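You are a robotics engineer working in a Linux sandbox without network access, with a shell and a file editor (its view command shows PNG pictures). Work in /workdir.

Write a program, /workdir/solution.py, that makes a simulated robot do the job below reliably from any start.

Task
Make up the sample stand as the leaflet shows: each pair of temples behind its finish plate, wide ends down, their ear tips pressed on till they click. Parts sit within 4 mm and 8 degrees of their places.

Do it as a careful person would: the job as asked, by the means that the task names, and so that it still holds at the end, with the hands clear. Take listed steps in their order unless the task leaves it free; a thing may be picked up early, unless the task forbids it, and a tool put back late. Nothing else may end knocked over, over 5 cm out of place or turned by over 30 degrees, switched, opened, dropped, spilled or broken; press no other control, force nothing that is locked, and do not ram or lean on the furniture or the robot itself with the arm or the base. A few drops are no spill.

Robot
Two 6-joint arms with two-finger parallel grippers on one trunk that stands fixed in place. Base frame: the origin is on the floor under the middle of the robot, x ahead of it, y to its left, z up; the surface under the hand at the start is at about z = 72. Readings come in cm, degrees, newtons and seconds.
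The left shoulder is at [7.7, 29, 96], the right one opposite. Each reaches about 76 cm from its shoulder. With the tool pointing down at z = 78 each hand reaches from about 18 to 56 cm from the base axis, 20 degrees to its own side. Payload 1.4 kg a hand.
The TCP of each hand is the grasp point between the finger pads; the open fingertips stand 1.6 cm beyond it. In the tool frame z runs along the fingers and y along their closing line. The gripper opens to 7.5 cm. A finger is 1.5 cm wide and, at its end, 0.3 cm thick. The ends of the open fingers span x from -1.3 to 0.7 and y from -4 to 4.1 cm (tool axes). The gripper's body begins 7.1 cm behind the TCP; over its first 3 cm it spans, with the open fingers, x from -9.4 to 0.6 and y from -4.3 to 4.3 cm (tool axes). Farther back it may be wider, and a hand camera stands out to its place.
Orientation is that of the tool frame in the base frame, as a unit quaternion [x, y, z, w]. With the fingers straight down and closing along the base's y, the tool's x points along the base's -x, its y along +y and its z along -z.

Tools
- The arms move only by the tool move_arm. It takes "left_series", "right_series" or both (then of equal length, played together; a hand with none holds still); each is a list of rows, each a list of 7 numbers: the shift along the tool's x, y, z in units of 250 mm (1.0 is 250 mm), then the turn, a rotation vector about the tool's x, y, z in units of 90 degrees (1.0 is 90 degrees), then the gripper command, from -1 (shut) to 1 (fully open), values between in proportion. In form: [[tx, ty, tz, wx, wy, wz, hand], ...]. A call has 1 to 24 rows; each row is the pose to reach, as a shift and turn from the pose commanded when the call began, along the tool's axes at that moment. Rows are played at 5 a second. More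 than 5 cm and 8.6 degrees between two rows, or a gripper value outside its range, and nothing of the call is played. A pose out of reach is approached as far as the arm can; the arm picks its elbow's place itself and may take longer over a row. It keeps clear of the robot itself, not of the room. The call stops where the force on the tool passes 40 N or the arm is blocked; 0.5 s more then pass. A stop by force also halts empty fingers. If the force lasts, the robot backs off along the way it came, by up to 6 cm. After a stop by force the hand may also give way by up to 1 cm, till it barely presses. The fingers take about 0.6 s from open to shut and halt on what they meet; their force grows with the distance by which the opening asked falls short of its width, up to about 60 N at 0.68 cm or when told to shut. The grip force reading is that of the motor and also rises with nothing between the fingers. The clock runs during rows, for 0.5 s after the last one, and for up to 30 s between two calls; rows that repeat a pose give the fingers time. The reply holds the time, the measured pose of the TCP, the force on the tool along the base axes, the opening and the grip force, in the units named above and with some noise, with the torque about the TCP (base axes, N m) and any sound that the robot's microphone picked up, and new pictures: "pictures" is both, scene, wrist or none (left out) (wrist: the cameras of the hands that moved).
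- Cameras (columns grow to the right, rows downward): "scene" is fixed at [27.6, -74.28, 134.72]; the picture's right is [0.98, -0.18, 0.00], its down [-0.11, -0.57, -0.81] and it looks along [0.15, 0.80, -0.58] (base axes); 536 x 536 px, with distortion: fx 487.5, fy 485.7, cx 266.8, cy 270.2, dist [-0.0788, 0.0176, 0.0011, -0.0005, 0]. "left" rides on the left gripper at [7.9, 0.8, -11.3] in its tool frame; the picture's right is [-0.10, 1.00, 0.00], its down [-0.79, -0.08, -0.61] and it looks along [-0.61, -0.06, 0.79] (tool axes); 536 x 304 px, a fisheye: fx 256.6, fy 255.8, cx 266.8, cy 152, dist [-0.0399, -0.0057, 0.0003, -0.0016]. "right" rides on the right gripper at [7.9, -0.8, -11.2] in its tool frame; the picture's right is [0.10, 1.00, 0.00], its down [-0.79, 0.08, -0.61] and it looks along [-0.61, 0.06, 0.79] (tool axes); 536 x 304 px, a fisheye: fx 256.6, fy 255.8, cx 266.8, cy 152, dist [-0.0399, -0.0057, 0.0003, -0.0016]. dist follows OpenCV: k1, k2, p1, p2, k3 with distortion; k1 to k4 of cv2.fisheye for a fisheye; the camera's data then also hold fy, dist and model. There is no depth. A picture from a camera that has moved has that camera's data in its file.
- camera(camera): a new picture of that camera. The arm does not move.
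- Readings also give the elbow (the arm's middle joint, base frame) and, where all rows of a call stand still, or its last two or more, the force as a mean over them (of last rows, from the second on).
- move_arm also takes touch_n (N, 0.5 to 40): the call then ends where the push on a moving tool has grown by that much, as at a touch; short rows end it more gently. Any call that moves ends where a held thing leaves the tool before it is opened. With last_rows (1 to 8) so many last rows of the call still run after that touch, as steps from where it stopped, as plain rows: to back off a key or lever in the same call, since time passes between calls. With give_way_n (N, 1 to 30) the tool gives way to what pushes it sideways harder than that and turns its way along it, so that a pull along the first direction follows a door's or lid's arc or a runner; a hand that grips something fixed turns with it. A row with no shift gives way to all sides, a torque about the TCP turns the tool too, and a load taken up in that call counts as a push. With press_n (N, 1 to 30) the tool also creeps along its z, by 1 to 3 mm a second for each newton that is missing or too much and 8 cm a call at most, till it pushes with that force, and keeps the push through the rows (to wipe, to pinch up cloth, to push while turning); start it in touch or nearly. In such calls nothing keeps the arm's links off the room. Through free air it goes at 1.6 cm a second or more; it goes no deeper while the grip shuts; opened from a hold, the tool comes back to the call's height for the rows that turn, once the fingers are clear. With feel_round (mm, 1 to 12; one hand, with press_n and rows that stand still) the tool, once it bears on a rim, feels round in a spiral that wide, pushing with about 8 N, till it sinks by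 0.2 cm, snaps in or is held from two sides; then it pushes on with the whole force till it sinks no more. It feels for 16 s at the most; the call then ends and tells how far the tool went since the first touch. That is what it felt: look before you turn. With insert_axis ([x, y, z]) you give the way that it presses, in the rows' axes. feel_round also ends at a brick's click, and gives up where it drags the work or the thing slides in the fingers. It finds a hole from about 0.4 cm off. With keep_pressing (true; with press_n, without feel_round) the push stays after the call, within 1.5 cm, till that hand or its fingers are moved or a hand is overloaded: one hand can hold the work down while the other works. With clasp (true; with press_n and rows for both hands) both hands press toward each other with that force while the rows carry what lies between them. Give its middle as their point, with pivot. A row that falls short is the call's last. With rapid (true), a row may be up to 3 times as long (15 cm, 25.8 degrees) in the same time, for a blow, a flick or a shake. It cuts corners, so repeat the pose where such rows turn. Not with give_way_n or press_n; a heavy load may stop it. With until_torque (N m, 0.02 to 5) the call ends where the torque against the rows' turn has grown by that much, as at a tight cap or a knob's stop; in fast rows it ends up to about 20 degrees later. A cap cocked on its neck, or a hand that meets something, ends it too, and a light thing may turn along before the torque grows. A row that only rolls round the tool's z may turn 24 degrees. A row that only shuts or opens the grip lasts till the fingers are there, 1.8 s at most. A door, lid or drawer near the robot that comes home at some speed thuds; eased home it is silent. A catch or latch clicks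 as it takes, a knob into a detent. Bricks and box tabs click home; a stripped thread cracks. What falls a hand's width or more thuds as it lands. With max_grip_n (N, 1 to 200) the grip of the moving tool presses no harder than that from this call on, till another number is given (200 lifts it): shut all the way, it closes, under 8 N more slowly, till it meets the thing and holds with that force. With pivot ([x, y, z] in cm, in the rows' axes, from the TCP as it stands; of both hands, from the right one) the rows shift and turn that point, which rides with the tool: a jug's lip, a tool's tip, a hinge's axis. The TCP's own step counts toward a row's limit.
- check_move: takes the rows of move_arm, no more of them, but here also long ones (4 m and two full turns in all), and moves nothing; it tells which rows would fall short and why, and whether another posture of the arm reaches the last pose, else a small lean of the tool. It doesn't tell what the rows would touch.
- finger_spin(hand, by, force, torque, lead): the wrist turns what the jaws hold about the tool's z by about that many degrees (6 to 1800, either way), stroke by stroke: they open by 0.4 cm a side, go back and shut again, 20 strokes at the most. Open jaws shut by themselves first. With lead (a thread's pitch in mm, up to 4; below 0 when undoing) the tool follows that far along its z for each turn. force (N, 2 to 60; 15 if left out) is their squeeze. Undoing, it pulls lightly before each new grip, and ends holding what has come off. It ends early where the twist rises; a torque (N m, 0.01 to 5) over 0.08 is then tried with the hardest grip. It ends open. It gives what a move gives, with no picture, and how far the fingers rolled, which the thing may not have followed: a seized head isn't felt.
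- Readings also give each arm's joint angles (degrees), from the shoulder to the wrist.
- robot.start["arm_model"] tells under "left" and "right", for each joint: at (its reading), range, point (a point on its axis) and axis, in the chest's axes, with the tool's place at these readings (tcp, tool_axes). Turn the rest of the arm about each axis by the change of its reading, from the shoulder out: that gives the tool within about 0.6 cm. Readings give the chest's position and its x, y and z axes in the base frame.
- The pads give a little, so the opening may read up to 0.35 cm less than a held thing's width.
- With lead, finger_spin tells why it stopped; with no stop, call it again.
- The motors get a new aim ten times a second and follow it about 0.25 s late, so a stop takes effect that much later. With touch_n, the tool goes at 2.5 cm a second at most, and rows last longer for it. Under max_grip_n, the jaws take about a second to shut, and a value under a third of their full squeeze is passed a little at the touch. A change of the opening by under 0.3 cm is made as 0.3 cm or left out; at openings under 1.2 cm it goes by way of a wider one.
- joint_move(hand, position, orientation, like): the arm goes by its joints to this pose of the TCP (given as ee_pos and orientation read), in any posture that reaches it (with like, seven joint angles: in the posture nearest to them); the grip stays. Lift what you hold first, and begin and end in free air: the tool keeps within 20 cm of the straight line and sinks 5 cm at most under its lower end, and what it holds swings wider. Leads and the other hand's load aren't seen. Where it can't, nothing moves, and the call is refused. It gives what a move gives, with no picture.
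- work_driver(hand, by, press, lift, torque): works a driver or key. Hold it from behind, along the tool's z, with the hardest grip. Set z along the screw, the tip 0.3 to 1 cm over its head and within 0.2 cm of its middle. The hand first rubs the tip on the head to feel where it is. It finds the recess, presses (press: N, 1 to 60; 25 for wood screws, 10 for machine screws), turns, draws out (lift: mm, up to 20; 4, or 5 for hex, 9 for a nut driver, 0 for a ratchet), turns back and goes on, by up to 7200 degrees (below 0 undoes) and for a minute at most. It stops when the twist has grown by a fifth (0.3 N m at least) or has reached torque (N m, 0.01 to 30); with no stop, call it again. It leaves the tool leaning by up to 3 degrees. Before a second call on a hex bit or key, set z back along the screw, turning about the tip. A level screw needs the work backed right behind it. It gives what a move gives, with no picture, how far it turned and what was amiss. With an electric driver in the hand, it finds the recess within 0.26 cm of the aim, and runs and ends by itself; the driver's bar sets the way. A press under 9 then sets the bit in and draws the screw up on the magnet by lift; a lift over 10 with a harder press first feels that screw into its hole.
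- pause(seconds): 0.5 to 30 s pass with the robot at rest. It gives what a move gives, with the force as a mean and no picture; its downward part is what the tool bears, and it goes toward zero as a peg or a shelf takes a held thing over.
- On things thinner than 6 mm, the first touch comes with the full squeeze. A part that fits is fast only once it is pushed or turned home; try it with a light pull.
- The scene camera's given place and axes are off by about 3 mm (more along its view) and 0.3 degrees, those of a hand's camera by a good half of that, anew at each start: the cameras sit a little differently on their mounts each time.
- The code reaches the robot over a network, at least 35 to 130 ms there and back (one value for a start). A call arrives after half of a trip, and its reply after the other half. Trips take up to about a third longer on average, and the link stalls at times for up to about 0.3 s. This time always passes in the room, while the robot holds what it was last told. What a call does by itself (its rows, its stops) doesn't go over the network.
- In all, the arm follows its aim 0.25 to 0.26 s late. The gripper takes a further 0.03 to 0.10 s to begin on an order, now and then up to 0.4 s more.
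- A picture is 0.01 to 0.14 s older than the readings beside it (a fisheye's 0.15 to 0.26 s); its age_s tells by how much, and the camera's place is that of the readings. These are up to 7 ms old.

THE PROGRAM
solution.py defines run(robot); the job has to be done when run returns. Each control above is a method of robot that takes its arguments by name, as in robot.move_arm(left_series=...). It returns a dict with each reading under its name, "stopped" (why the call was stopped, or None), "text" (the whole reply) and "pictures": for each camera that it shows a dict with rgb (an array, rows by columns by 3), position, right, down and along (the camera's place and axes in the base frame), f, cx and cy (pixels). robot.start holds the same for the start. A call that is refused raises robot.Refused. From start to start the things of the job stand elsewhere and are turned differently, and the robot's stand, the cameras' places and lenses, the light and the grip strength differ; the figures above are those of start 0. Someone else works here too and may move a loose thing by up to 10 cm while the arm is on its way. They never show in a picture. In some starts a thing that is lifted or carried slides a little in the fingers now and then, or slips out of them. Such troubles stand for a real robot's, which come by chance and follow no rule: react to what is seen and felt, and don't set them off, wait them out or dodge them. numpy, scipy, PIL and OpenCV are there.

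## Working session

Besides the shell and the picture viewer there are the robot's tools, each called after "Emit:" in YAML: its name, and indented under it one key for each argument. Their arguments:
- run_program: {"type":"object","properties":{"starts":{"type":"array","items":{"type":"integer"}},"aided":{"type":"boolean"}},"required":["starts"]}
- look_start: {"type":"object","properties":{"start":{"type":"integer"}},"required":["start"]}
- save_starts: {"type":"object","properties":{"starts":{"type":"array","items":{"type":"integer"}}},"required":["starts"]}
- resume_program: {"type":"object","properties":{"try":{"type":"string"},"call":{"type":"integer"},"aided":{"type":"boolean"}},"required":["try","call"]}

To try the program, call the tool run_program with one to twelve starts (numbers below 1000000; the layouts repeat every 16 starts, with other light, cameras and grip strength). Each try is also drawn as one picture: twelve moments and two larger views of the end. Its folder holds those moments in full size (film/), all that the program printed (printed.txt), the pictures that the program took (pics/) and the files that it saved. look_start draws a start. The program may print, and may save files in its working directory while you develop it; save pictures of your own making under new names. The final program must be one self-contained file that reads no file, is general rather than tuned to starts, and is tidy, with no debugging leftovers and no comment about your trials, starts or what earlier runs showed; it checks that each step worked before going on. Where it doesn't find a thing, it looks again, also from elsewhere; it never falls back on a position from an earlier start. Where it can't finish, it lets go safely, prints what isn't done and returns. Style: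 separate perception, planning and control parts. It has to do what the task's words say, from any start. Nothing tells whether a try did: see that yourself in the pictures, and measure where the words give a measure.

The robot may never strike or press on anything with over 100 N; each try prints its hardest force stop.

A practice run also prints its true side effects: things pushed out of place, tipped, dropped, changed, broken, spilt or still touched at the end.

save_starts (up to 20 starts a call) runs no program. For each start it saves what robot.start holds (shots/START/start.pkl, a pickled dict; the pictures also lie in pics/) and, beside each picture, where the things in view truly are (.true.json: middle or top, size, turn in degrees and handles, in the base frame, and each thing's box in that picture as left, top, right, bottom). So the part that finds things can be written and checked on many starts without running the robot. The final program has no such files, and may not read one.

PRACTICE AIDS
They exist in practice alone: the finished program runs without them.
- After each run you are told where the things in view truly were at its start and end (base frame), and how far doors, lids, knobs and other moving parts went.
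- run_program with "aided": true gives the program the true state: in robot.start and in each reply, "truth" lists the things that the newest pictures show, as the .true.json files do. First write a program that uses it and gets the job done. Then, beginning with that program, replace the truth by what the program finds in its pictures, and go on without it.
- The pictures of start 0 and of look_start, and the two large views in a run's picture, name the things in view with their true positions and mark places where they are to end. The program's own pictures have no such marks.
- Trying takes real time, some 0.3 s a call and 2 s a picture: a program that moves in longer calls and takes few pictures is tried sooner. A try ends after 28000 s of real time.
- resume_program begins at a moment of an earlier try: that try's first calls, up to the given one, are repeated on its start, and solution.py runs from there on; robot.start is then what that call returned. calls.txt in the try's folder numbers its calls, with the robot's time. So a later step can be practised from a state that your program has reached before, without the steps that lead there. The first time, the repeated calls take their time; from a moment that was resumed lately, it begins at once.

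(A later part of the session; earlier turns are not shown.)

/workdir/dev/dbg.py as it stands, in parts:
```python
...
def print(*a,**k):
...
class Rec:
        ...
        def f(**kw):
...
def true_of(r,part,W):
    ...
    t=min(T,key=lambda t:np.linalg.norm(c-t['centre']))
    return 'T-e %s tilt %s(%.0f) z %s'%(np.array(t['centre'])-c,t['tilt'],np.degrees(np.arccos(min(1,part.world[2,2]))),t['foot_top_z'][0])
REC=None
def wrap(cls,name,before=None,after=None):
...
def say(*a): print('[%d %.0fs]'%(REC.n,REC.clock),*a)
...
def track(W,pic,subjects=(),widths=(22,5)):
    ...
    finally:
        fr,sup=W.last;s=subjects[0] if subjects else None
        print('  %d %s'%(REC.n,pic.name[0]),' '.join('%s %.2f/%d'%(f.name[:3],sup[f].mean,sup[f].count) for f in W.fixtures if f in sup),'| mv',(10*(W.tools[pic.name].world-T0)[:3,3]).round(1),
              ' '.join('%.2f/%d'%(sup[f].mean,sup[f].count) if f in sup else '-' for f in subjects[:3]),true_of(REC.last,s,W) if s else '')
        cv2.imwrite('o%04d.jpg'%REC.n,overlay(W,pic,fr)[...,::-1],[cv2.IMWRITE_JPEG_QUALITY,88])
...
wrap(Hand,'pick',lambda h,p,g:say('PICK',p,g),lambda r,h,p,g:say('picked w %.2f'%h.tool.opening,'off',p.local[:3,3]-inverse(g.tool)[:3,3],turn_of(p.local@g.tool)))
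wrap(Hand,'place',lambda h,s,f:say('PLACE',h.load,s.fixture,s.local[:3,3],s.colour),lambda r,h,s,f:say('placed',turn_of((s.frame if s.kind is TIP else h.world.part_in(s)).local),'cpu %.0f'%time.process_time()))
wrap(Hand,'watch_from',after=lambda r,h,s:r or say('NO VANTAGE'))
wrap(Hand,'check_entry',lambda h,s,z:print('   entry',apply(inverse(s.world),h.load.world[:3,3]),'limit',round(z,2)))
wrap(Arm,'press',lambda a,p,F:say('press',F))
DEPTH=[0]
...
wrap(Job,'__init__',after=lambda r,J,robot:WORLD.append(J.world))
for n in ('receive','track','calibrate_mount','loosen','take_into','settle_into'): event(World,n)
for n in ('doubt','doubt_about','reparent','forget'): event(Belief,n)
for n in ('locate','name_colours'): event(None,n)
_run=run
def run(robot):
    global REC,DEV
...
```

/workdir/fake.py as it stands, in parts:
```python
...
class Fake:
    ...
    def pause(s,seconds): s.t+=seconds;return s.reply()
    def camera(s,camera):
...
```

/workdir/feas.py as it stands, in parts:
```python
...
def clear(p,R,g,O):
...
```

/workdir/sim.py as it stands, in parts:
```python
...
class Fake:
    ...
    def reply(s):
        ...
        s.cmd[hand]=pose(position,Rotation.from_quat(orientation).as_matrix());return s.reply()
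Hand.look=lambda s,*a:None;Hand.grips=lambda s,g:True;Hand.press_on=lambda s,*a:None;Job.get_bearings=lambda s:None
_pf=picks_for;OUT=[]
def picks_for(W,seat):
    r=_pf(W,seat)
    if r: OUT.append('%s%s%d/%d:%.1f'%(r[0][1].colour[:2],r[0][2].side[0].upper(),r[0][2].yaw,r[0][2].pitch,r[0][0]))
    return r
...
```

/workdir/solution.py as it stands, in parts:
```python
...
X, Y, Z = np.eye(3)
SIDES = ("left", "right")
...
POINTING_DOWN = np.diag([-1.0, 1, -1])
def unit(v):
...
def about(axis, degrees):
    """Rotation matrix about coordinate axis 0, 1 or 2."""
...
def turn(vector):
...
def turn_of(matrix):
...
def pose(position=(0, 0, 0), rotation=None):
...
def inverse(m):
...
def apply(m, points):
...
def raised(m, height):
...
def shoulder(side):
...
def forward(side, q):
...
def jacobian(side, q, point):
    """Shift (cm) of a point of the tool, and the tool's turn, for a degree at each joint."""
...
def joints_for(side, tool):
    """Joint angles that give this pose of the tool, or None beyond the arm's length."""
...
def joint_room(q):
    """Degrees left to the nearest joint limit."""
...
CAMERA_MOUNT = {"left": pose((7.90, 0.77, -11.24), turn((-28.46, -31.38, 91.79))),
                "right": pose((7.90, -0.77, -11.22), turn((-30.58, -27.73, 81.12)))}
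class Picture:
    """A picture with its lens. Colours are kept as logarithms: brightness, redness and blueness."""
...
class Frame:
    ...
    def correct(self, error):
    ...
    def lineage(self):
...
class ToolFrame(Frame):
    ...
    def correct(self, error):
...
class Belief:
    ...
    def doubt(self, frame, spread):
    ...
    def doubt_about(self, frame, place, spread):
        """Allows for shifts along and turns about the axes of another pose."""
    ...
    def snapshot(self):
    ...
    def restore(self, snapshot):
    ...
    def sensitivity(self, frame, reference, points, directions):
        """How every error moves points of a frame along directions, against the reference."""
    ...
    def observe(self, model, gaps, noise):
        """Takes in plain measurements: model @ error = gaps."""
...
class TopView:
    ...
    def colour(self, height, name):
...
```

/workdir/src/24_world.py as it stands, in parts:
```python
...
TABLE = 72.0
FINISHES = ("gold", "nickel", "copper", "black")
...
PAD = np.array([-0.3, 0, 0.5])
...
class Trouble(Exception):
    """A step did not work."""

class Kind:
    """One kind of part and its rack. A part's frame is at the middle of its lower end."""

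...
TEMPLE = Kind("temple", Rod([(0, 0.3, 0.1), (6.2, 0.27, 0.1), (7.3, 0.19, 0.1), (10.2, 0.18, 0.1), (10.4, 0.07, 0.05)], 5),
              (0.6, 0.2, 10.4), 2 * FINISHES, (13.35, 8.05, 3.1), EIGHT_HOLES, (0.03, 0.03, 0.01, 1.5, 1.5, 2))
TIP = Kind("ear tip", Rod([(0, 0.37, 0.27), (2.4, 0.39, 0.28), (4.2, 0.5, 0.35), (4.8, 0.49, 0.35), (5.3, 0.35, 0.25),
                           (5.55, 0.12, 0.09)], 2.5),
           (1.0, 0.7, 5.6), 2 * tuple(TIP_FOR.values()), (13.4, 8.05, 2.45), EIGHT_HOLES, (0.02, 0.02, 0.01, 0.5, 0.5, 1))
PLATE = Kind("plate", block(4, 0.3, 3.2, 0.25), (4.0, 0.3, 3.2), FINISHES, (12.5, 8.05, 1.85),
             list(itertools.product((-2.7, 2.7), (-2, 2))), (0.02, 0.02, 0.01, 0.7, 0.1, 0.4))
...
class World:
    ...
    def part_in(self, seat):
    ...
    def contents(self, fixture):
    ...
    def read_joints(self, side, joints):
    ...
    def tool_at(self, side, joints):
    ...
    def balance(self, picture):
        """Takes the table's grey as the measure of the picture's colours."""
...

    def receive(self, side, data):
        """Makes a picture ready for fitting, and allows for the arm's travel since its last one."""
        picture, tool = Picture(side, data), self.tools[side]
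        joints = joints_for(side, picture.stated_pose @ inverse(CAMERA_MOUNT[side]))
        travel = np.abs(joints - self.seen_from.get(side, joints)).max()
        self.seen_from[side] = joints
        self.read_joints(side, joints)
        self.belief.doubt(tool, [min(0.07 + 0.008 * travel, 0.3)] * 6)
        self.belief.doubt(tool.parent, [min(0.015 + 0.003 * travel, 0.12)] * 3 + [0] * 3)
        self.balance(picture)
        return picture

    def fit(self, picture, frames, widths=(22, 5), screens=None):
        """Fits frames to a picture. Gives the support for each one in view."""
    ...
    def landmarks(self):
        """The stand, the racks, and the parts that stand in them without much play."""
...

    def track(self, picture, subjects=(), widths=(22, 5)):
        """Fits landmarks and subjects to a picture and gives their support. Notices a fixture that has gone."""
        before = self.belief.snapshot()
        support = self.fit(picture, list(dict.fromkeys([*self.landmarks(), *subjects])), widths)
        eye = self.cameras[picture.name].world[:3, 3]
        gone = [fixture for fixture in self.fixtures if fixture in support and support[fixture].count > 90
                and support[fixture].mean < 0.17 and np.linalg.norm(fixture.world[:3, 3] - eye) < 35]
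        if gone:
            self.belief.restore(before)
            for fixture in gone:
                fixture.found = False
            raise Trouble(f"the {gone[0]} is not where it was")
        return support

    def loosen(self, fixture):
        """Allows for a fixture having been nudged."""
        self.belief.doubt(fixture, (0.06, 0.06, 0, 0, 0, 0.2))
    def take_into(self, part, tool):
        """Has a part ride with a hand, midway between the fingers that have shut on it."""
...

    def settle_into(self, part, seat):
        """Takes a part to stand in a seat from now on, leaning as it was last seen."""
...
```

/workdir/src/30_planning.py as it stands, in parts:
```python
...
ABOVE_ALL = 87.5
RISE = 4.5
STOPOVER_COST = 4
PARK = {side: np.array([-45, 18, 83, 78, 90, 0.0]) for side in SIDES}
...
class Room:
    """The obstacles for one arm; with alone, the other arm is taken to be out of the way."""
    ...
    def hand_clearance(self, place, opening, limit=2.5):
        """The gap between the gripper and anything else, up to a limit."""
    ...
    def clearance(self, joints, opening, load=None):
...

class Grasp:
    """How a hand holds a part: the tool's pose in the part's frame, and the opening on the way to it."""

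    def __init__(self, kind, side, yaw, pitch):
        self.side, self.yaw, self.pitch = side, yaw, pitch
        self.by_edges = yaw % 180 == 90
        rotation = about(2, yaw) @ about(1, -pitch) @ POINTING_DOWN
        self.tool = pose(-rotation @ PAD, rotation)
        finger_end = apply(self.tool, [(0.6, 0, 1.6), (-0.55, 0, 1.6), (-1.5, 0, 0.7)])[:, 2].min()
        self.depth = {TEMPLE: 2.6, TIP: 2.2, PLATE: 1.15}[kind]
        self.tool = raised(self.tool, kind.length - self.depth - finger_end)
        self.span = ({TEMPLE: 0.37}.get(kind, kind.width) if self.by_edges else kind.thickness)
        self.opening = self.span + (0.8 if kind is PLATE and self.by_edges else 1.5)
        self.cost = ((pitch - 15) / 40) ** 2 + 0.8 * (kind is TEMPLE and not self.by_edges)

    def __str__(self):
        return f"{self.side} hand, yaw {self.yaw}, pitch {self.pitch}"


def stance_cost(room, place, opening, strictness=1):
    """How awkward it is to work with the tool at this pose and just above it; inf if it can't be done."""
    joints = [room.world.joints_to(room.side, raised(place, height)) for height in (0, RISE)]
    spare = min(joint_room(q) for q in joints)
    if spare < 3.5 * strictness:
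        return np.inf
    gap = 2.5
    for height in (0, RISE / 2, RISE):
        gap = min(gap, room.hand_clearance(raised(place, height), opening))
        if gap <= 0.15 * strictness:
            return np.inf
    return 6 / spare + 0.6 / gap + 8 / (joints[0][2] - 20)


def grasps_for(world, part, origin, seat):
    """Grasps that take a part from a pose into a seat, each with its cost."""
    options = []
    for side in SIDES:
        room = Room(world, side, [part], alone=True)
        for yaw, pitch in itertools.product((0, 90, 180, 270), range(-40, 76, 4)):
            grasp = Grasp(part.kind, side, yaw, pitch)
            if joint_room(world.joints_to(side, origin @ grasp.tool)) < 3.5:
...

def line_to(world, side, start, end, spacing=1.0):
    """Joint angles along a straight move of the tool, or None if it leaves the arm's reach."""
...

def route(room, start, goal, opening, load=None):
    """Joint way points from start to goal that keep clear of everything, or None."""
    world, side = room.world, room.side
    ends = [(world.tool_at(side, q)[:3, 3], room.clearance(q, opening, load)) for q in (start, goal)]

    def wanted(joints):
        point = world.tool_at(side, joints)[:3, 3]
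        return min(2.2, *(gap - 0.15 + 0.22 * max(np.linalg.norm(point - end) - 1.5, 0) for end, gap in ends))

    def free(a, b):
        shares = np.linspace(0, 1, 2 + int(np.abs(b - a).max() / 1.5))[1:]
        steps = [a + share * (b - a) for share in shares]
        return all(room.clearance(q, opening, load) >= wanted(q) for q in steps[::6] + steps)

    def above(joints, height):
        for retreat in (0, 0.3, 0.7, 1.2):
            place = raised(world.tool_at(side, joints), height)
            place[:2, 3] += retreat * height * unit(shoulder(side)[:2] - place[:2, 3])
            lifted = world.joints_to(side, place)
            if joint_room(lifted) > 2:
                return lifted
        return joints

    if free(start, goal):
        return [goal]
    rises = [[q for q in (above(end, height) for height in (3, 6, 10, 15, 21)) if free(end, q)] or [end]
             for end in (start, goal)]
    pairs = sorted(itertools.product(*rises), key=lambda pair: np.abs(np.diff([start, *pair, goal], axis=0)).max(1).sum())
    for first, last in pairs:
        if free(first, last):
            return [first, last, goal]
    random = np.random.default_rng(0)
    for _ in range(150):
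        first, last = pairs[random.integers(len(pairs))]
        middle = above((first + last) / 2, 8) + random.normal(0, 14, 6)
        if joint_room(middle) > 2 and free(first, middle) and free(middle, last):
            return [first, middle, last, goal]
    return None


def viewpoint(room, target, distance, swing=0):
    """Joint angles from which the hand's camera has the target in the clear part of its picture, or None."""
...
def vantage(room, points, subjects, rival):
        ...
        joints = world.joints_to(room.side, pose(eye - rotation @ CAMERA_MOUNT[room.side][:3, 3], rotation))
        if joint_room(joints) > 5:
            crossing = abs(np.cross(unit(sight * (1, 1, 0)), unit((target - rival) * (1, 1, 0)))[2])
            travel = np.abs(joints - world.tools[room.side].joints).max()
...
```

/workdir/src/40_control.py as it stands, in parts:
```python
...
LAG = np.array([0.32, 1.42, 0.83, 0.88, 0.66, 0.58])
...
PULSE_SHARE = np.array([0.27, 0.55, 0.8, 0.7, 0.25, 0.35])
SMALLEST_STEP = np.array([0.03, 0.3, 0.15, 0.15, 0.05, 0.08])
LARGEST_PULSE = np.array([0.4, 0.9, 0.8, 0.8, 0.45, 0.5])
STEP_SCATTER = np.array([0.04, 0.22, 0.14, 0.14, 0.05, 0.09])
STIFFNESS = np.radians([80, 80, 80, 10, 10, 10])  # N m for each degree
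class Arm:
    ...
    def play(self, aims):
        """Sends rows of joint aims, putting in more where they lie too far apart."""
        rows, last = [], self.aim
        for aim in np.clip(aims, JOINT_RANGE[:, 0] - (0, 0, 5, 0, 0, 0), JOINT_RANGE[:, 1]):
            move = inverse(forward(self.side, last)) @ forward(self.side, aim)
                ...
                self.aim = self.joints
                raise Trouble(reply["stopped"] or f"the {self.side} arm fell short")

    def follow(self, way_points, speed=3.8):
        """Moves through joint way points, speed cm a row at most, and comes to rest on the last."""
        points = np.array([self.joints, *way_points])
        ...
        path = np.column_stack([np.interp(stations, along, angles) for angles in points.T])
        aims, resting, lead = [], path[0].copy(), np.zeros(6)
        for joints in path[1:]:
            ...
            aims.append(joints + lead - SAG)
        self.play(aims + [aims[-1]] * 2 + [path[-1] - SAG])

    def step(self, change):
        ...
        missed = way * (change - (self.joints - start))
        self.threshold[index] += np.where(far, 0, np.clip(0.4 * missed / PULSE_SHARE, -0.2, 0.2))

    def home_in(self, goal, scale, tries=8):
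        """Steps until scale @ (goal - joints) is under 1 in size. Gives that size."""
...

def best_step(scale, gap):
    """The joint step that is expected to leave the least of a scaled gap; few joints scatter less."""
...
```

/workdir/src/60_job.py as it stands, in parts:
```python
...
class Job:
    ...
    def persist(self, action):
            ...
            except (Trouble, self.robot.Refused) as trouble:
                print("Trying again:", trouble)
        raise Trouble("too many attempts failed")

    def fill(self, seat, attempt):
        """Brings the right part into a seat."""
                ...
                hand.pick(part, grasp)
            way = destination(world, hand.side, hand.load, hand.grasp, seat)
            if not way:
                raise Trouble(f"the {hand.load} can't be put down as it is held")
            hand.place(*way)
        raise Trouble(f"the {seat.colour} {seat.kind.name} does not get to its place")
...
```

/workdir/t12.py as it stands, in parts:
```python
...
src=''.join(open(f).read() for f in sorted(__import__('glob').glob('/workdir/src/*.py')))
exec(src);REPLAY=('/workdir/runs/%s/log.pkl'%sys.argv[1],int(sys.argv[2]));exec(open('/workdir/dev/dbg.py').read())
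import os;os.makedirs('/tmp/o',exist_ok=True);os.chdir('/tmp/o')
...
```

```bash
cd /workdir && python - <<'EOF'
import re
def sub(path,old,new,cnt=1):
    s=open(path).read();assert s.count(old)>=1,(path,old);open(path,'w').write(s.replace(old,new) if cnt==0 else s.replace(old,new,cnt))
def between(path,a,b,new):
    s=open(path).read();i=s.index(a);j=s.index(b,i) if b else len(s);open(path,'w').write(s[:i]+new+s[j:])
p='src/40_control.py'
sub(p,"STEP_SCATTER = np.array([0.04,","STEP_SCATTER = np.array([0.13,")
sub(p,"SMALLEST_STEP = np.array([0.03,","SMALLEST_STEP = np.array([0.1,")
sub(p,"""        rows, last = [], self.aim
""","""        rows, last, swing = [], self.aim, self.joints[0]
""")
sub(p,"""                raise Trouble(reply["stopped"] or f"the {self.side} arm fell short")
""","""                raise Trouble(reply["stopped"] or f"the {self.side} arm fell short")
        if np.abs(np.array(rows)[:, 0] - swing).max() < LAG[0] / 2:
            self.tool.correct(np.r_[swing - self.joints[0], np.zeros(5)])  # the first motor only moved within its backlash
""")
between(p,"    def follow(","        aims, resting, lead",'''    def follow(self, legs, speed=3.8):
        """Moves along legs of joint way points, speed cm a row at most, and comes to rest at the end of each."""
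        path = [self.joints]
        for leg in legs:
            path += list(paced(self.side, np.array([path[-1], *leg]), speed))
''')
sub(p,"self.play(aims + [aims[-1]] * 2 + [path[-1] - SAG])","self.play(aims + [aims[-1]] * 2 + [path[-1] - SAG])")
sub(p,"""        self.threshold[index] += np.where(far, 0, np.clip(0.4 * missed / PULSE_SHARE, -0.2, 0.2))
""","""        self.threshold[index] += np.where(far, 0, np.clip(0.4 * missed / PULSE_SHARE, -0.2, 0.2))
        self.threshold = np.clip(self.threshold, 0.7 * PULSE_THRESHOLD, 1.35 * PULSE_THRESHOLD)
""")
sub(p,"def home_in(self, goal, scale, tries=8):","def home_in(self, goal, scale, tries=6):")
sub(p,"def best_step(",'''def paced(side, points, speed):
    """Rows of joint angles through way points. They start and stop gently, so that the arm does not swing."""
    places = [forward(side, q) for q in points]
    moves = [inverse(a) @ b for a, b in zip(places, places[1:])]
    lengths = [max(np.linalg.norm(move[:3, 3]), np.linalg.norm(turn_of(move)) / 1.9, np.abs(change).max() / 2.5) + 1e-6
               for move, change in zip(moves, np.diff(points, axis=0))]
    along = np.r_[0, np.cumsum(lengths)]
    pace = np.convolve(np.ones(int(np.ceil(along[-1] / speed))), (0.7, 1, 1, 0.7))
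    stations = np.cumsum(pace) / pace.sum() * along[-1]
    return np.column_stack([np.interp(stations, along, angles) for angles in points.T])


def best_step(''')

p='src/24_world.py'
between(p,"    def receive(","    def fit(",'''    def receive(self, side, data):
        """Makes a picture ready for fitting, and allows for the arms' travel since the last one."""
        picture = Picture(side, data)
        self.read_joints(side, joints_for(side, picture.stated_pose @ inverse(CAMERA_MOUNT[side])))
        for tool in self.tools.values():
            travel = np.abs(tool.joints - self.seen_from.get(tool.side, tool.joints)).max()
            self.seen_from[tool.side] = tool.joints
            self.belief.doubt(tool, [min(0.03 + min(0.2 * travel, 0.04) + 0.008 * travel, 0.3)] * 6)
            self.belief.doubt(tool.parent, [min(0.01 + 0.003 * travel, 0.12)] * 3 + [0] * 3)
        self.balance(picture)
        return picture

''')
between(p,"    def track(","    def loosen(",'''    def track(self, picture, subjects=(), widths=(22, 5)):
        """Fits landmarks and subjects to a picture and gives their support.

        Where a fixture near by is not borne out, nothing is taken from the picture.
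        """
        before = self.belief.snapshot()
        support = self.fit(picture, list(dict.fromkeys([*self.landmarks(), *subjects])), widths)
        eye = self.cameras[picture.name].world[:3, 3]
        gone = [fixture for fixture in self.fixtures if fixture in support and support[fixture].count > 90
                and support[fixture].mean < 0.17 and np.linalg.norm(fixture.world[:3, 3] - eye) < 35]
        if gone:
            self.belief.restore(before)
            raise Gone(gone)
        return support

''')
sub(p,'''class Kind:''','''class Gone(Trouble):
    """Fixtures are not where they were."""

    def __init__(self, fixtures):
        super().__init__(f"the {fixtures[0]} is not where it was")
        self.fixtures = fixtures


class Kind:''')

p='src/30_planning.py'
between(p,"class Grasp:","def line_to(",'''class Grasp:
    """How a hand holds a part: the tool's pose in the part's frame, and the opening on the way to it.

    The depth is how far the fingers' ends lie below the part's top.
    """

    def __init__(self, kind, side, yaw, pitch, depth):
        self.side, self.yaw, self.pitch, self.depth = side, yaw, pitch, depth
        by_edges = yaw % 180 == 90
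        rotation = about(2, yaw) @ about(1, -pitch) @ POINTING_DOWN
        self.tool = pose(-rotation @ PAD, rotation)
        finger_end = apply(self.tool, [(0.6, 0, 1.6), (-0.55, 0, 1.6), (-1.5, 0, 0.7)])[:, 2].min()
        self.tool = raised(self.tool, kind.length - depth - finger_end)
        self.span = kind.width if by_edges else kind.thickness
        if kind is TEMPLE and by_edges:
            self.span = 2 * np.interp(kind.length - depth, *kind.shape.sections.T[:2])
        self.opening = self.span + (0.8 if kind is PLATE and by_edges else 1.3)
        sight = apply(inverse(self.tool), -0.5 * Z) - CAMERA_MOUNT[side][:3, 3]
        out_of_view = max(9 - np.degrees(np.arctan2(-sight[0], sight[2])), 0)
        self.cost = (((pitch - 15) / 40) ** 2 + 0.15 * (GRASP_DEPTHS[kind][-1] - depth) + 0.4 * out_of_view
                     + 0.8 * (kind is TEMPLE and not by_edges))

    def __str__(self):
        return f"{self.side} hand, yaw {self.yaw}, pitch {self.pitch}, depth {self.depth}"


@functools.cache
def grasps_of(kind):
    return [Grasp(kind, *choice) for choice in itertools.product(SIDES, (0, 90, 180, 270), range(-40, 76, 4), GRASP_DEPTHS[kind])]


def stance_cost(room, place, grasp, strictness=1):
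    """How awkward it is to come down to this pose of the tool and work there; inf if it can't be done."""
    rise = max(grasp.depth + 1.2, 4)
    joints = [room.world.joints_to(room.side, raised(place, height)) for height in (0, rise)]
    spare = min(joint_room(q) for q in joints)
    if spare < 3.5 * strictness:
        return np.inf
    gap = 2.5
    for height, opening in itertools.product(np.linspace(0, rise, 4), (grasp.opening, grasp.span)):
        gap = room.hand_clearance(raised(place, height), opening, gap)
        if gap <= 0.15 * strictness:
            return np.inf
    return 6 / spare + 0.6 / gap + 8 / (joints[0][2] - 20)


class Transfers:
    """What it costs to take one part from seat to seat, with each grasp of its kind."""

    def __init__(self, world, part):
        self.world, self.part, self.grasps = world, part, grasps_of(part.kind)
        self.rooms = {side: Room(world, side, [part], alone=True) for side in SIDES}
        self.stance = functools.cache(self.stance)

    def stance(self, seat, turned, grasp):
        place = self.part.world if seat is self.part.seat else seat.world
        return stance_cost(self.rooms[grasp.side], place @ self.part.kind.facings[turned] @ grasp.tool, grasp)

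    def between(self, origin, seat):
        """Grasps that work at both seats, each with its cost."""
        options = [(grasp.cost + self.stance(origin, 0, grasp)
                    + min(self.stance(seat, turned, grasp) for turned in range(len(self.part.kind.facings))), grasp)
                   for grasp in self.grasps if self.stance(origin, 0, grasp) < np.inf]
        return [option for option in options if option[0] < np.inf]

    def stopovers(self, seat):
        """Free seats in which the part could be gripped anew, each with the cost of going on to the seat."""
        free = [other for other in self.world.seats
                if other.kind is seat.kind and other is not seat and not self.world.part_in(other)]
        return [(other, STOPOVER_COST + min(cost for cost, _ in options))
                for other in free for options in [self.between(other, seat)] if options]


def picks_for(world, seat):
    """Ways to fetch a part for a seat, best first: cost, part and grasp."""
    tables = [Transfers(world, part) for part in world.parts
              if part.kind is seat.kind and part.colour == seat.colour != part.seat.colour]
    picks = [(cost, table.part, grasp) for table in tables for cost, grasp in table.between(table.part.seat, seat)]
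    if min((pick[0] for pick in picks), default=np.inf) > STOPOVER_COST + 4:
        picks += [(cost + onward, table.part, grasp) for table in tables for other, onward in table.stopovers(seat)
                  for cost, grasp in table.between(table.part.seat, other)]
    return sorted(picks, key=lambda pick: pick[0])


def destination(world, part, grasp, seat):
    """Where and facing which way to put a held part: in its seat, else where it can be gripped anew; or None."""
    room = Room(world, grasp.side, alone=True)

    def best(options):
        ways = [(onward + stance_cost(room, other.world @ facing @ inverse(part.local), grasp, 0.5), other, facing)
                for other, onward in options for facing in part.kind.facings]
        return min((way for way in ways if way[0] < np.inf), key=lambda way: way[0], default=None)

    way = best([(seat, 0)]) or best(Transfers(world, part).stopovers(seat))
    return way and way[1:]


''')
sub(p,"RISE = 4.5\n","GRASP_DEPTHS = {TEMPLE: (2.6, 4.2, 5.2), TIP: (2.2,), PLATE: (1.15,)}\n")
between(p,"def route(","def viewpoint(",'''def route(room, start, goal, opening, load=None):
    """Legs of joint way points from start to goal that keep clear of everything, or None."""
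    world, side = room.world, room.side
    ends = [(world.tool_at(side, q)[:3, 3], room.clearance(q, opening, load)) for q in (start, goal)]

    def wanted(joints):
        point = world.tool_at(side, joints)[:3, 3]
        return min(2.2, *(gap - 0.15 + 0.22 * max(np.linalg.norm(point - end) - 1.5, 0) for end, gap in ends))

    def free(a, b):
        shares = np.linspace(0, 1, 2 + int(np.abs(b - a).max() / 1.5))[1:]
        steps = [a + share * (b - a) for share in shares]
        return all(room.clearance(q, opening, load) >= wanted(q) for q in steps[::6] + steps)

    def rises(joints, gap):
        """Ways up from an end, which draw back toward the shoulder where the arm has to."""
        ways = [[joints]]
        for _ in range(14):
            for retreat, lean in itertools.product((0, 0.5, 1.2), (0, 3)):
                place = raised(world.tool_at(side, ways[-1][-1]), 1.5)
                inward = unit((shoulder(side) - place[:3, 3]) * (1, 1, 0))
                step = world.joints_to(side, pose(place[:3, 3] + retreat * inward, turn(lean * np.cross(Z, inward)) @ place[:3, :3]))
                if joint_room(step) > min(4, joint_room(joints)) and room.clearance(step, opening, load) > min(gap - 0.3, 1.5):
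                    ways.append(ways[-1] + [step])
                    break
        return ways[::-2]

    if free(start, goal):
        return [[goal]]
    pairs = sorted(itertools.product(rises(start, ends[0][1]), rises(goal, ends[1][1])), key=lambda pair: len(pair[0] + pair[1]))
    for up, down in pairs:
        if free(up[-1], down[-1]):
            return [leg for leg in (up[1:], down[-1:], down[-2::-1]) if leg]
    random = np.random.default_rng(0)
    for _ in range(150):
        up, down = pairs[random.integers(len(pairs))]
        middle = (up[-1] + down[-1]) / 2 + random.normal((0, -12, 0, 0, 0, 0), 14)
        if joint_room(middle) > 2 and free(up[-1], middle) and free(middle, down[-1]):
            return [leg for leg in (up[1:], [middle], down[-1:], down[-2::-1]) if leg]
    return None


''')
sub(p,"""        if joint_room(joints) > 5:
            crossing""","""        if joint_room(joints) > 5 and joints[2] > 38:
            crossing""")
EOF
cat > src/50_hand.py <<'EOF'

# ======================================================================================
# Control: what a hand can do
# ======================================================================================

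HOVER = 0.45
PRESSES = (12, 15, 18, 21)
SLIDE = np.array([0.2, 0.03, 0.2, 0.5, 3, 1])


class Hand:
    """An arm with its gripper and camera, steered by what the cameras see."""

    def __init__(self, robot, world, side):
        self.robot, self.world, self.side = robot, world, side
        self.arm, self.tool = Arm(robot, world, side), world.tools[side]
        self.other = self.load = self.grasp = None

    def picture(self):
        """A picture taken with the arm at rest."""
        eye = (forward(self.side, self.arm.joints) @ CAMERA_MOUNT[self.side])[:3, 3]
        for _ in range(4):
            data = self.robot.camera(camera=self.side)["pictures"][self.side]
            drift, eye = np.linalg.norm(data["position"] - eye), np.array(data["position"])
            if drift < 0.075:
                break
            self.robot.pause(seconds=0.5)
        return self.world.receive(self.side, data)

    def look(self, *subjects):
        """Improves the belief with a new picture. Gives the support for the first subject, if that is in view."""
        try:
            return self.world.track(self.picture(), subjects).get(subjects[0])
        except Gone:
            self.world.belief.doubt(self.tool, [0.5] * 6)
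            return self.world.track(self.picture(), subjects, (30, 10, 3)).get(subjects[0])

    def expect(self, part, *others):
        support = self.look(part, *others)
        if support and support.count >= 15 and support.mean < 0.1:
            raise Trouble(f"the {part} is not to be seen where it should be")

    def joints_to(self, place):
        joints = self.world.joints_to(self.side, place)
        if joint_room(joints) < 0.5:
            raise Trouble(f"the {self.side} hand does not reach that far")
        return joints

    def way_to(self, joints):
        room, opening = Room(self.world, self.side), self.tool.opening
        alone = Room(self.world, self.side, alone=True).clearance(joints, opening, self.load)
        if room.clearance(joints, opening, self.load) < min(alone, 2.4) - 0.01:
            return None
        return route(room, self.arm.joints, joints, opening, self.load)

    def travel(self, joints):
        """Goes to joint angles through free air; the other hand makes room if it has to."""
        way = self.way_to(joints)
        if not way and not self.other.load:
            self.other.arm.follow(self.other.way_to(PARK[self.other.side]) or [[self.other.arm.joints]])
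            way = self.way_to(joints)
        if not way:
            raise Trouble(f"the {self.side} hand has no free way")
        self.arm.follow(way)

    def line(self, place, speed=1.2):
        way = line_to(self.world, self.side, self.tool.world, place)
        if not way:
            raise Trouble(f"the {self.side} hand does not reach that far")
        self.arm.follow([way], speed)

    def motions(self, joints, point):
        """How a degree at each joint shifts a point of the tool and turns the tool."""
        joints = joints + self.tool.offsets
        return jacobian(self.side, joints, apply(forward(self.side, joints), point))

    def settle(self, place, point, flat, up, tries=4):
        """Brings the tool to a pose, so that a point of it is within the given distances of its own."""
        joints = self.joints_to(place)
        self.arm.home_in(joints, self.motions(joints, point) / np.array([[flat, flat, up, 2, 2, 2.5]]).T, tries)

    def back_off(self, height):
        """Rises straight up, as far as that is free and within reach."""
        room, opening = Room(self.world, self.side), self.tool.opening
        room.floor = TABLE
        least = min(room.clearance(self.arm.joints, opening), 0.5) - 0.2
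        for rise in np.arange(height, 0, -1):
            way = line_to(self.world, self.side, self.tool.world, raised(self.tool.world, rise))
            if way and joint_room(way[-1]) > 3 and all(room.clearance(joints, opening) > least for joints in way):
                return self.arm.follow([way], 1.5)

    def pick(self, part, grasp):
        """Takes a part out of its seat."""
        def above(height):
            return raised(part.world @ grasp.tool, height)

        neighbours = [other for other in self.world.parts if other.parent is part.parent and other is not part]
        self.arm.set_opening(grasp.opening)
        self.travel(self.joints_to(above(grasp.depth + 1.2)))
        self.world.loosen(part.seat.fixture)
        self.expect(part, *neighbours)
        self.settle(above(grasp.depth + 0.9), PAD, 0.15, 0.5)
        self.expect(part, *neighbours)
        self.line(above(0))
        for _ in range(4):
            self.expect(part)
            miss = np.abs(apply(inverse(part.world), apply(self.tool.world, PAD)) - apply(grasp.tool, PAD))
            if (miss < (0.15, 0.15, 0.22)).all():
                break
            self.settle(above(0), PAD, 0.08, 0.15)
        self.arm.set_opening(0)
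        if not self.grips(grasp):
            self.arm.set_opening(grasp.opening)
            raise Trouble(f"the fingers missed the {part}")
        seat, self.load, self.grasp = part.seat, part, grasp
        self.world.take_into(part, self.tool)
        self.line(raised(self.tool.world, seat.depth + 2.1), 1)
        self.world.loosen(seat.fixture)
        self.find_load()

    def grips(self, grasp):
        return max(grasp.span - 0.4, 0.04) < self.tool.opening < grasp.span + 0.3

    def find_load(self):
        """Sees how the held part sits in the fingers; it may have slid."""
        belief = self.world.belief
        if not self.grips(self.grasp):
            raise Trouble(f"the {self.load} has left the fingers")
        belief.doubt_about(self.load, self.tool.world @ pose(PAD), SLIDE)
        self.expect(self.load)

    def watch_from(self, seat):
        """Goes where its camera sees a seat from another side than the other hand's. Tells whether it got there."""
        heights = np.linspace(-2.5, 3, 8) if seat.kind is TIP else np.linspace(0.2, 3, 6)
        points = apply(seat.world, np.outer(seat.depth + heights, Z))
        subjects = [self.other.load] + [seat.frame] * (seat.kind is TIP)
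        joints = vantage(Room(self.world, self.side), points, subjects, self.world.cameras[self.other.side].world[:3, 3])
        if joints is None:
            return False
        if self.arm.opening < 7.5:
            self.arm.set_opening(7.5)
        way = self.way_to(joints)
        if way:
            self.arm.follow(way)
        return bool(way)

    def let_go(self, seat):
        part = self.load
        self.arm.set_opening(self.grasp.opening)
        self.world.settle_into(part, seat)
        self.load = None
        self.world.loosen(seat.fixture)
        self.line(raised(self.tool.world, self.grasp.depth + 1.2))
        self.expect(part, *[frame for frame in part.lineage()[1:] if isinstance(frame, Part)])


class Fitting:
    """Puts a held part into a seat, watched by both hands' cameras."""

    def __init__(self, hand, seat, facing):
        self.hand, self.seat, self.facing = hand, seat, facing
        self.world, self.arm, self.part = hand.world, hand.arm, hand.load
        self.onto_temple = isinstance(seat.frame, Part)
        self.temples = [other for other in self.world.contents(seat.fixture) if self.onto_temple and other.kind is TEMPLE
                        and np.linalg.norm((other.world - seat.world)[:2, 3]) < 4.5]
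        self.watched = False

    def above(self, height, offset=(0, 0)):
        """The tool's pose with the part's foot at a height over the mouth."""
        return self.seat.world @ pose((*offset, self.seat.depth + height)) @ self.facing @ inverse(self.part.local)

    @property
    def foot(self):
        """Where the part's foot is, from the middle of the mouth."""
        return apply(inverse(self.seat.world), self.part.world[:3, 3]) - self.seat.depth * Z

    def look(self):
        belief = self.world.belief
        if self.onto_temple:
            belief.doubt(self.seat.frame, (0, 0, 0, 0.4, 0.4, 0))
        belief.doubt_about(self.part, self.hand.tool.world @ pose(PAD), SLIDE / 10)
        self.hand.expect(self.part, *self.temples)
        if self.watched:
            self.hand.other.look(self.part, *self.temples)

    def run(self):
        hand = self.hand
        hand.travel(hand.joints_to(self.above(2)))
        self.world.loosen(self.seat.fixture)
        self.watched = hand.other.watch_from(self.seat)
        hand.find_load()
        if self.watched:
            hand.other.look(self.part, *self.temples)
        for offset in ((0, 0), (0, 0), (0, 0.17), (0, -0.17)):
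            hand.line(self.above(HOVER + 0.3))
            self.look()
            self.hover(offset)
            if self.dip():
                break
            hand.line(raised(hand.tool.world, 0.8 - self.foot[2]))
        else:
            raise Trouble(f"the {self.part} did not go in")
        if self.onto_temple:
            self.press_on()
        else:
            self.push_home()
        hand.let_go(self.seat)

    def hover(self, offset):
        """Comes to rest over the mouth, so that lowering the shoulder alone leads into it."""
        for attempt in range(6):
            goal = self.hand.joints_to(self.above(-0.05, offset))
            motions = self.hand.motions(goal, self.part.local[:3, 3])
            goal[1] += HOVER / motions[2, 1]
            motions[:2] -= np.outer(motions[:2, 1] / motions[2, 1], motions[2])
            scale = motions / np.array([[0.05, 0.05, 0.3, 2.5, 2.5, 2.5]]).T
            self.gap = scale @ (goal - self.arm.joints)
            if np.linalg.norm(self.gap) < 1.5 + 0.15 * attempt:
                return
            self.arm.home_in(goal, scale)
            self.look()

    def dip(self):
        """Lowers the shoulder. Tells whether the foot went into the mouth."""
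        rate = self.hand.motions(self.arm.joints, self.part.local[:3, 3])[2, 1]
        for beyond in (0.55, 1.0):
            self.arm.follow([[self.arm.joints - np.eye(6)[1] * (self.foot[2] + beyond) / rate]])
            self.look()
            if self.foot[2] < -0.3:
                return np.linalg.norm(self.foot[:2]) < 0.3
        if not self.onto_temple:
            self.world.rest_on(self.part, self.seat)
        return False

    def push_home(self):
        for beyond in (0.1, 0.6, 1.0):
            self.hand.line(self.above(-self.seat.depth - beyond), 0.7)
            self.look()
            if self.foot[2] < 0.3 - self.seat.depth:
                return
        raise Trouble(f"the {self.part} does not go home")

    def press_on(self):
        """Brings the temple upright by the held ear tip, and presses that on till it clicks."""
        hand, temple, tip = self.hand, self.seat.frame, self.part
        self.arm.sounds.clear()
        hand.line(self.above(-1.3), 0.6)
        self.look()
        if np.linalg.norm(self.foot[:2]) > 0.27:
            raise Trouble(f"the {tip} missed its temple")
        home = temple.seat.world @ self.seat.local @ self.facing @ inverse(tip.local)
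        hand.line(raised(home, 0.5), 0.5)
        hand.settle(raised(home, 0.4), tip.local[:3, 3], 0.1, 0.3, 3)
        hand.line(raised(home, -1.1), 0.5)
        if (hand.tool.world - home)[2, 3] < -0.5:
            raise Trouble(f"the {tip} went past its temple")
        temple.local = temple.seat.local
        for force in PRESSES:
            if "snap" not in "".join(self.arm.sounds):
                self.arm.press(apply(inverse(hand.tool.parent.world), temple.world[:3, 3]), force)
        if "snap" not in "".join(self.arm.sounds):
            raise Trouble(f"the {tip} did not click")
EOF
python - <<'EOF'
def sub(path,old,new,cnt=1):
    s=open(path).read();assert s.count(old)>=1,(path,old);open(path,'w').write(s.replace(old,new,cnt))
sub('/workdir/src/24_world.py','''    def settle_into(''','''    def rest_on(self, part, seat):
        """Takes in that a held part's foot has come down on the rim of a seat."""
        foot = part.world[None, :3, 3]
        gap = seat.depth - 0.03 - apply(inverse(seat.world), foot)[:, 2]
        self.belief.observe(self.belief.sensitivity(part, seat.frame, foot, Z[None]), gap, 0.06)

    def settle_into(''')
p='/workdir/src/60_job.py'
sub(p,"way = destination(world, hand.side, hand.load","way = destination(world, hand.load")
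sub(p,"hand.place(*way)","Fitting(hand, *way).run()")
sub(p,'''                print("Trying again:", trouble)
''','''                print("Trying again:", trouble)
                for fixture in getattr(trouble, "fixtures", ()):
                    fixture.found = False
''')
p='/workdir/dev/dbg.py'
s=open(p).read();i=s.index("wrap(Hand,'place'");j=s.index("wrap(Hand,'watch_from'")
s=s[:i]+"""wrap(Fitting,'run',lambda f:say('PLACE',f.part,f.seat.fixture,f.seat.local[:3,3],f.seat.colour),lambda r,f:say('placed',turn_of((f.seat.frame if f.onto_temple else f.part).local),'cpu %.0f'%time.process_time()))
wrap(Fitting,'hover',after=lambda r,f,o:print('   hover',o,'gap',f.gap,'foot',f.foot))
wrap(Fitting,'dip',after=lambda r,f:print('   dip',r,'foot',f.foot))
wrap(Fitting,'push_home',after=lambda r,f:print('   home foot',f.foot))
"""+s[j:]
i=s.index("wrap(Hand,'check_entry'");j=s.index("wrap(Arm,'press'")
s=s[:i]+s[j:]
s=s.replace("'take_into','settle_into')","'take_into','settle_into','rest_on')")
s=s.replace("    return 'T-e %s tilt %s(%.0f) z %s'%(np.array(t['centre'])-c,","    return 'T-e %s tilt %s(%.0f) z %s'%((10*(np.array(t['centre'])-c)@W.stand.world[:3,:3]).round(1),")
s=s.replace("'%s %.2f/%d'%(f.name[:3],sup[f].mean,sup[f].count)","'%s %d,%d/%d'%(f.name[:3],100*sup[f].mean,100*sup[f].weakest,sup[f].count)").replace("'%.2f/%d'%(sup[f].mean,sup[f].count) if","'%d/%d'%(100*sup[f].mean,sup[f].count) if")
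s=s.replace("_run=run\n","""if os.path.exists('/workdir/dev/mode.py') and 'MODE' in globals(): exec(MODE)
_run=run
""").replace("if os.path.exists('/workdir/dev/mode.py') and 'MODE' in globals(): exec(MODE)\n","#MODE\n")
open(p,'w').write(s)
sub('/workdir/sim.py',"Hand.press_on=lambda s,*a:None","Fitting.press_on=lambda s,*a:None")
sub('/workdir/sim.py',"OUT.append('%s%s%d/%d:%.1f'%(r[0][1].colour[:2],r[0][2].side[0].upper(),r[0][2].yaw,r[0][2].pitch,r[0][0]))","OUT.append('%s%s%d/%d/%d:%.1f'%(r[0][1].colour[:2],r[0][2].side[0].upper(),r[0][2].yaw,r[0][2].pitch,r[0][2].depth,r[0][0]))")
sub('/workdir/sim.py',"Hand.look=lambda s,*a:None;","Hand.look=lambda s,*a:None;LAG=LAG*1e-3;LARGEST_PULSE*=0;")
EOF
cat > mk.sh <<'EOF'
#!/bin/bash
# ./mk.sh [final | RUN N]; dev/mode.py (if present) is appended to dev builds
cd /workdir
if [ "$1" = final ]; then cat src/*.py > solution.py
elif [ -n "$1" ]; then (cat src/*.py; echo "REPLAY=('$(ls -d /workdir/runs/$1*|head -1)/log.pkl',$2)"; cat dev/dbg.py dev/mode.py 2>/dev/null) > solution.py
else cat src/*.py dev/dbg.py dev/mode.py > solution.py 2>/dev/null; fi
python -m py_compile solution.py
EOF
(python sim.py 0 5 6 & python sim.py 8 13 10; wait)
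```

```text
0 cpu 43 sim 691 niL90/32/4:1.7 niL90/28/2:1.8 goL90/28/2:1.6 goL90/24/2:1.7 blL90/56/5:2.7 blL90/48/2:5.3 coL90/44/5:1.7 coL90/36/4:1.9 brL0/36/2:2.5 brL0/40/2:2.9 blL0/48/2:2.3 blR90/48/2:2.6 grR90/36/2:2.2 grR90/32/2:2.1 reR90/32/2:1.8 reR90/28/2:1.7 goR90/48/1:3.0 niR90/40/1:2.6 coR90/40/1:1.9 blR90/40/1:1.9
8 cpu 85 sim 782 niL90/56/5:3.1 niL90/52/2:6.2 goL90/48/5:2.3 goL90/40/4:3.4 blL90/24/2:9.4 blR90/56/5:3.9 blL90/24/2:9.3 blR90/56/5:3.7 coR90/52/5:2.3 coL90/64/5:4.2 brR90/68/2:5.1 brR0/24/2:9.2!V brR90/64/2:3.6 blR90/60/2:3.1 blR90/52/2:3.2 grR90/52/2:2.5 grR90/48/2:2.6 reR90/48/2:2.3 reR90/48/2:2.3 goR90/52/1:3.2 niR90/44/1:2.9 coR90/44/1:2.3 blR90/40/1:2.1
5 cpu 44 sim 767 niL90/52/5:2.4 niL90/44/2:4.5 goL90/40/4:2.2 goL90/36/4:2.7 blR90/56/5:2.6 blR90/56/2:7.6 coR90/52/5:2.5 coL90/56/5:2.9 brL90/48/2:2.6 brL90/52/2:3.5 blL90/48/2:2.8 blL90/60/2:3.3 grL90/60/2:2.9 grR90/56/2:3.5 reR90/56/2:2.6 reR90/52/2:2.5 goR90/52/1:9.7 goL90/48/1:2.5 niR90/52/1:3.4 coR90/44/1:2.4 blR90/40/1:2.2
13 cpu 39 sim 761 niL90/32/4:1.6 niL90/28/2:1.8 goL90/28/2:1.7 goL90/28/2:1.9 blL90/36/5:1.3 blL90/28/2:1.8 coL90/32/5:1.3 coL90/32/4:1.7 brL90/40/2:2.4 brL90/52/2:3.1 blL90/48/2:2.4 blL90/56/2:2.9 grL90/32/2:1.9 grR180/48/2:2.6 reR180/48/2:2.3 reR180/36/2:1.9 goR90/44/1:9.0 goL90/40/1:2.1 niL90/52/1:3.4 coR90/48/1:2.8 blR90/40/1:2.1
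10 cpu 39 sim 685 niL90/28/4:1.6 niL90/24/2:1.7 goL90/24/2:1.6 goL90/24/2:1.7 blL180/36/2:3.9 blL180/32/2:2.9 coL90/40/5:1.9 coL90/28/4:1.8 brL90/28/2:1.9 brR90/36/2:2.2 blL90/32/2:2.1 blR90/36/2:2.2 grR90/36/2:2.0 grR90/36/2:2.0 reR90/36/2:2.1 reR90/40/2:2.2 goR90/40/1:2.6 niR90/40/1:2.6 coR90/40/1:1.9 blR90/40/1:1.9
6 cpu 85 sim 734 goL0/32/2:3.1 goL0/28/2:3.0 niL90/28/2:1.8 niL90/28/2:1.8 blL90/16/5:1.1!V blL90/24/2:1.5!V coL90/24/5:1.2!V coL90/28/4:1.6 brR180/28/2:1.8 brR180/24/2:1.7 blR180/20/2:1.6 blR0/16/2:1.6 reR90/16/2:1.3 reR90/16/2:1.4 grR90/16/2:1.3 grR90/16/2:1.4 blR180/12/1:2.9 coR180/16/1:3.0 niR180/20/1:3.0 goR180/36/1:3.2
```

```bash
cd /workdir && cat > dev/mode.py <<'EOF'
STEPS=[(TEMPLE, FINISHES[:2]), (TIP, FINISHES[:2]), (PLATE, FINISHES)]
ATTEMPTS=4
EOF
./mk.sh
```

```text
(no output)
```

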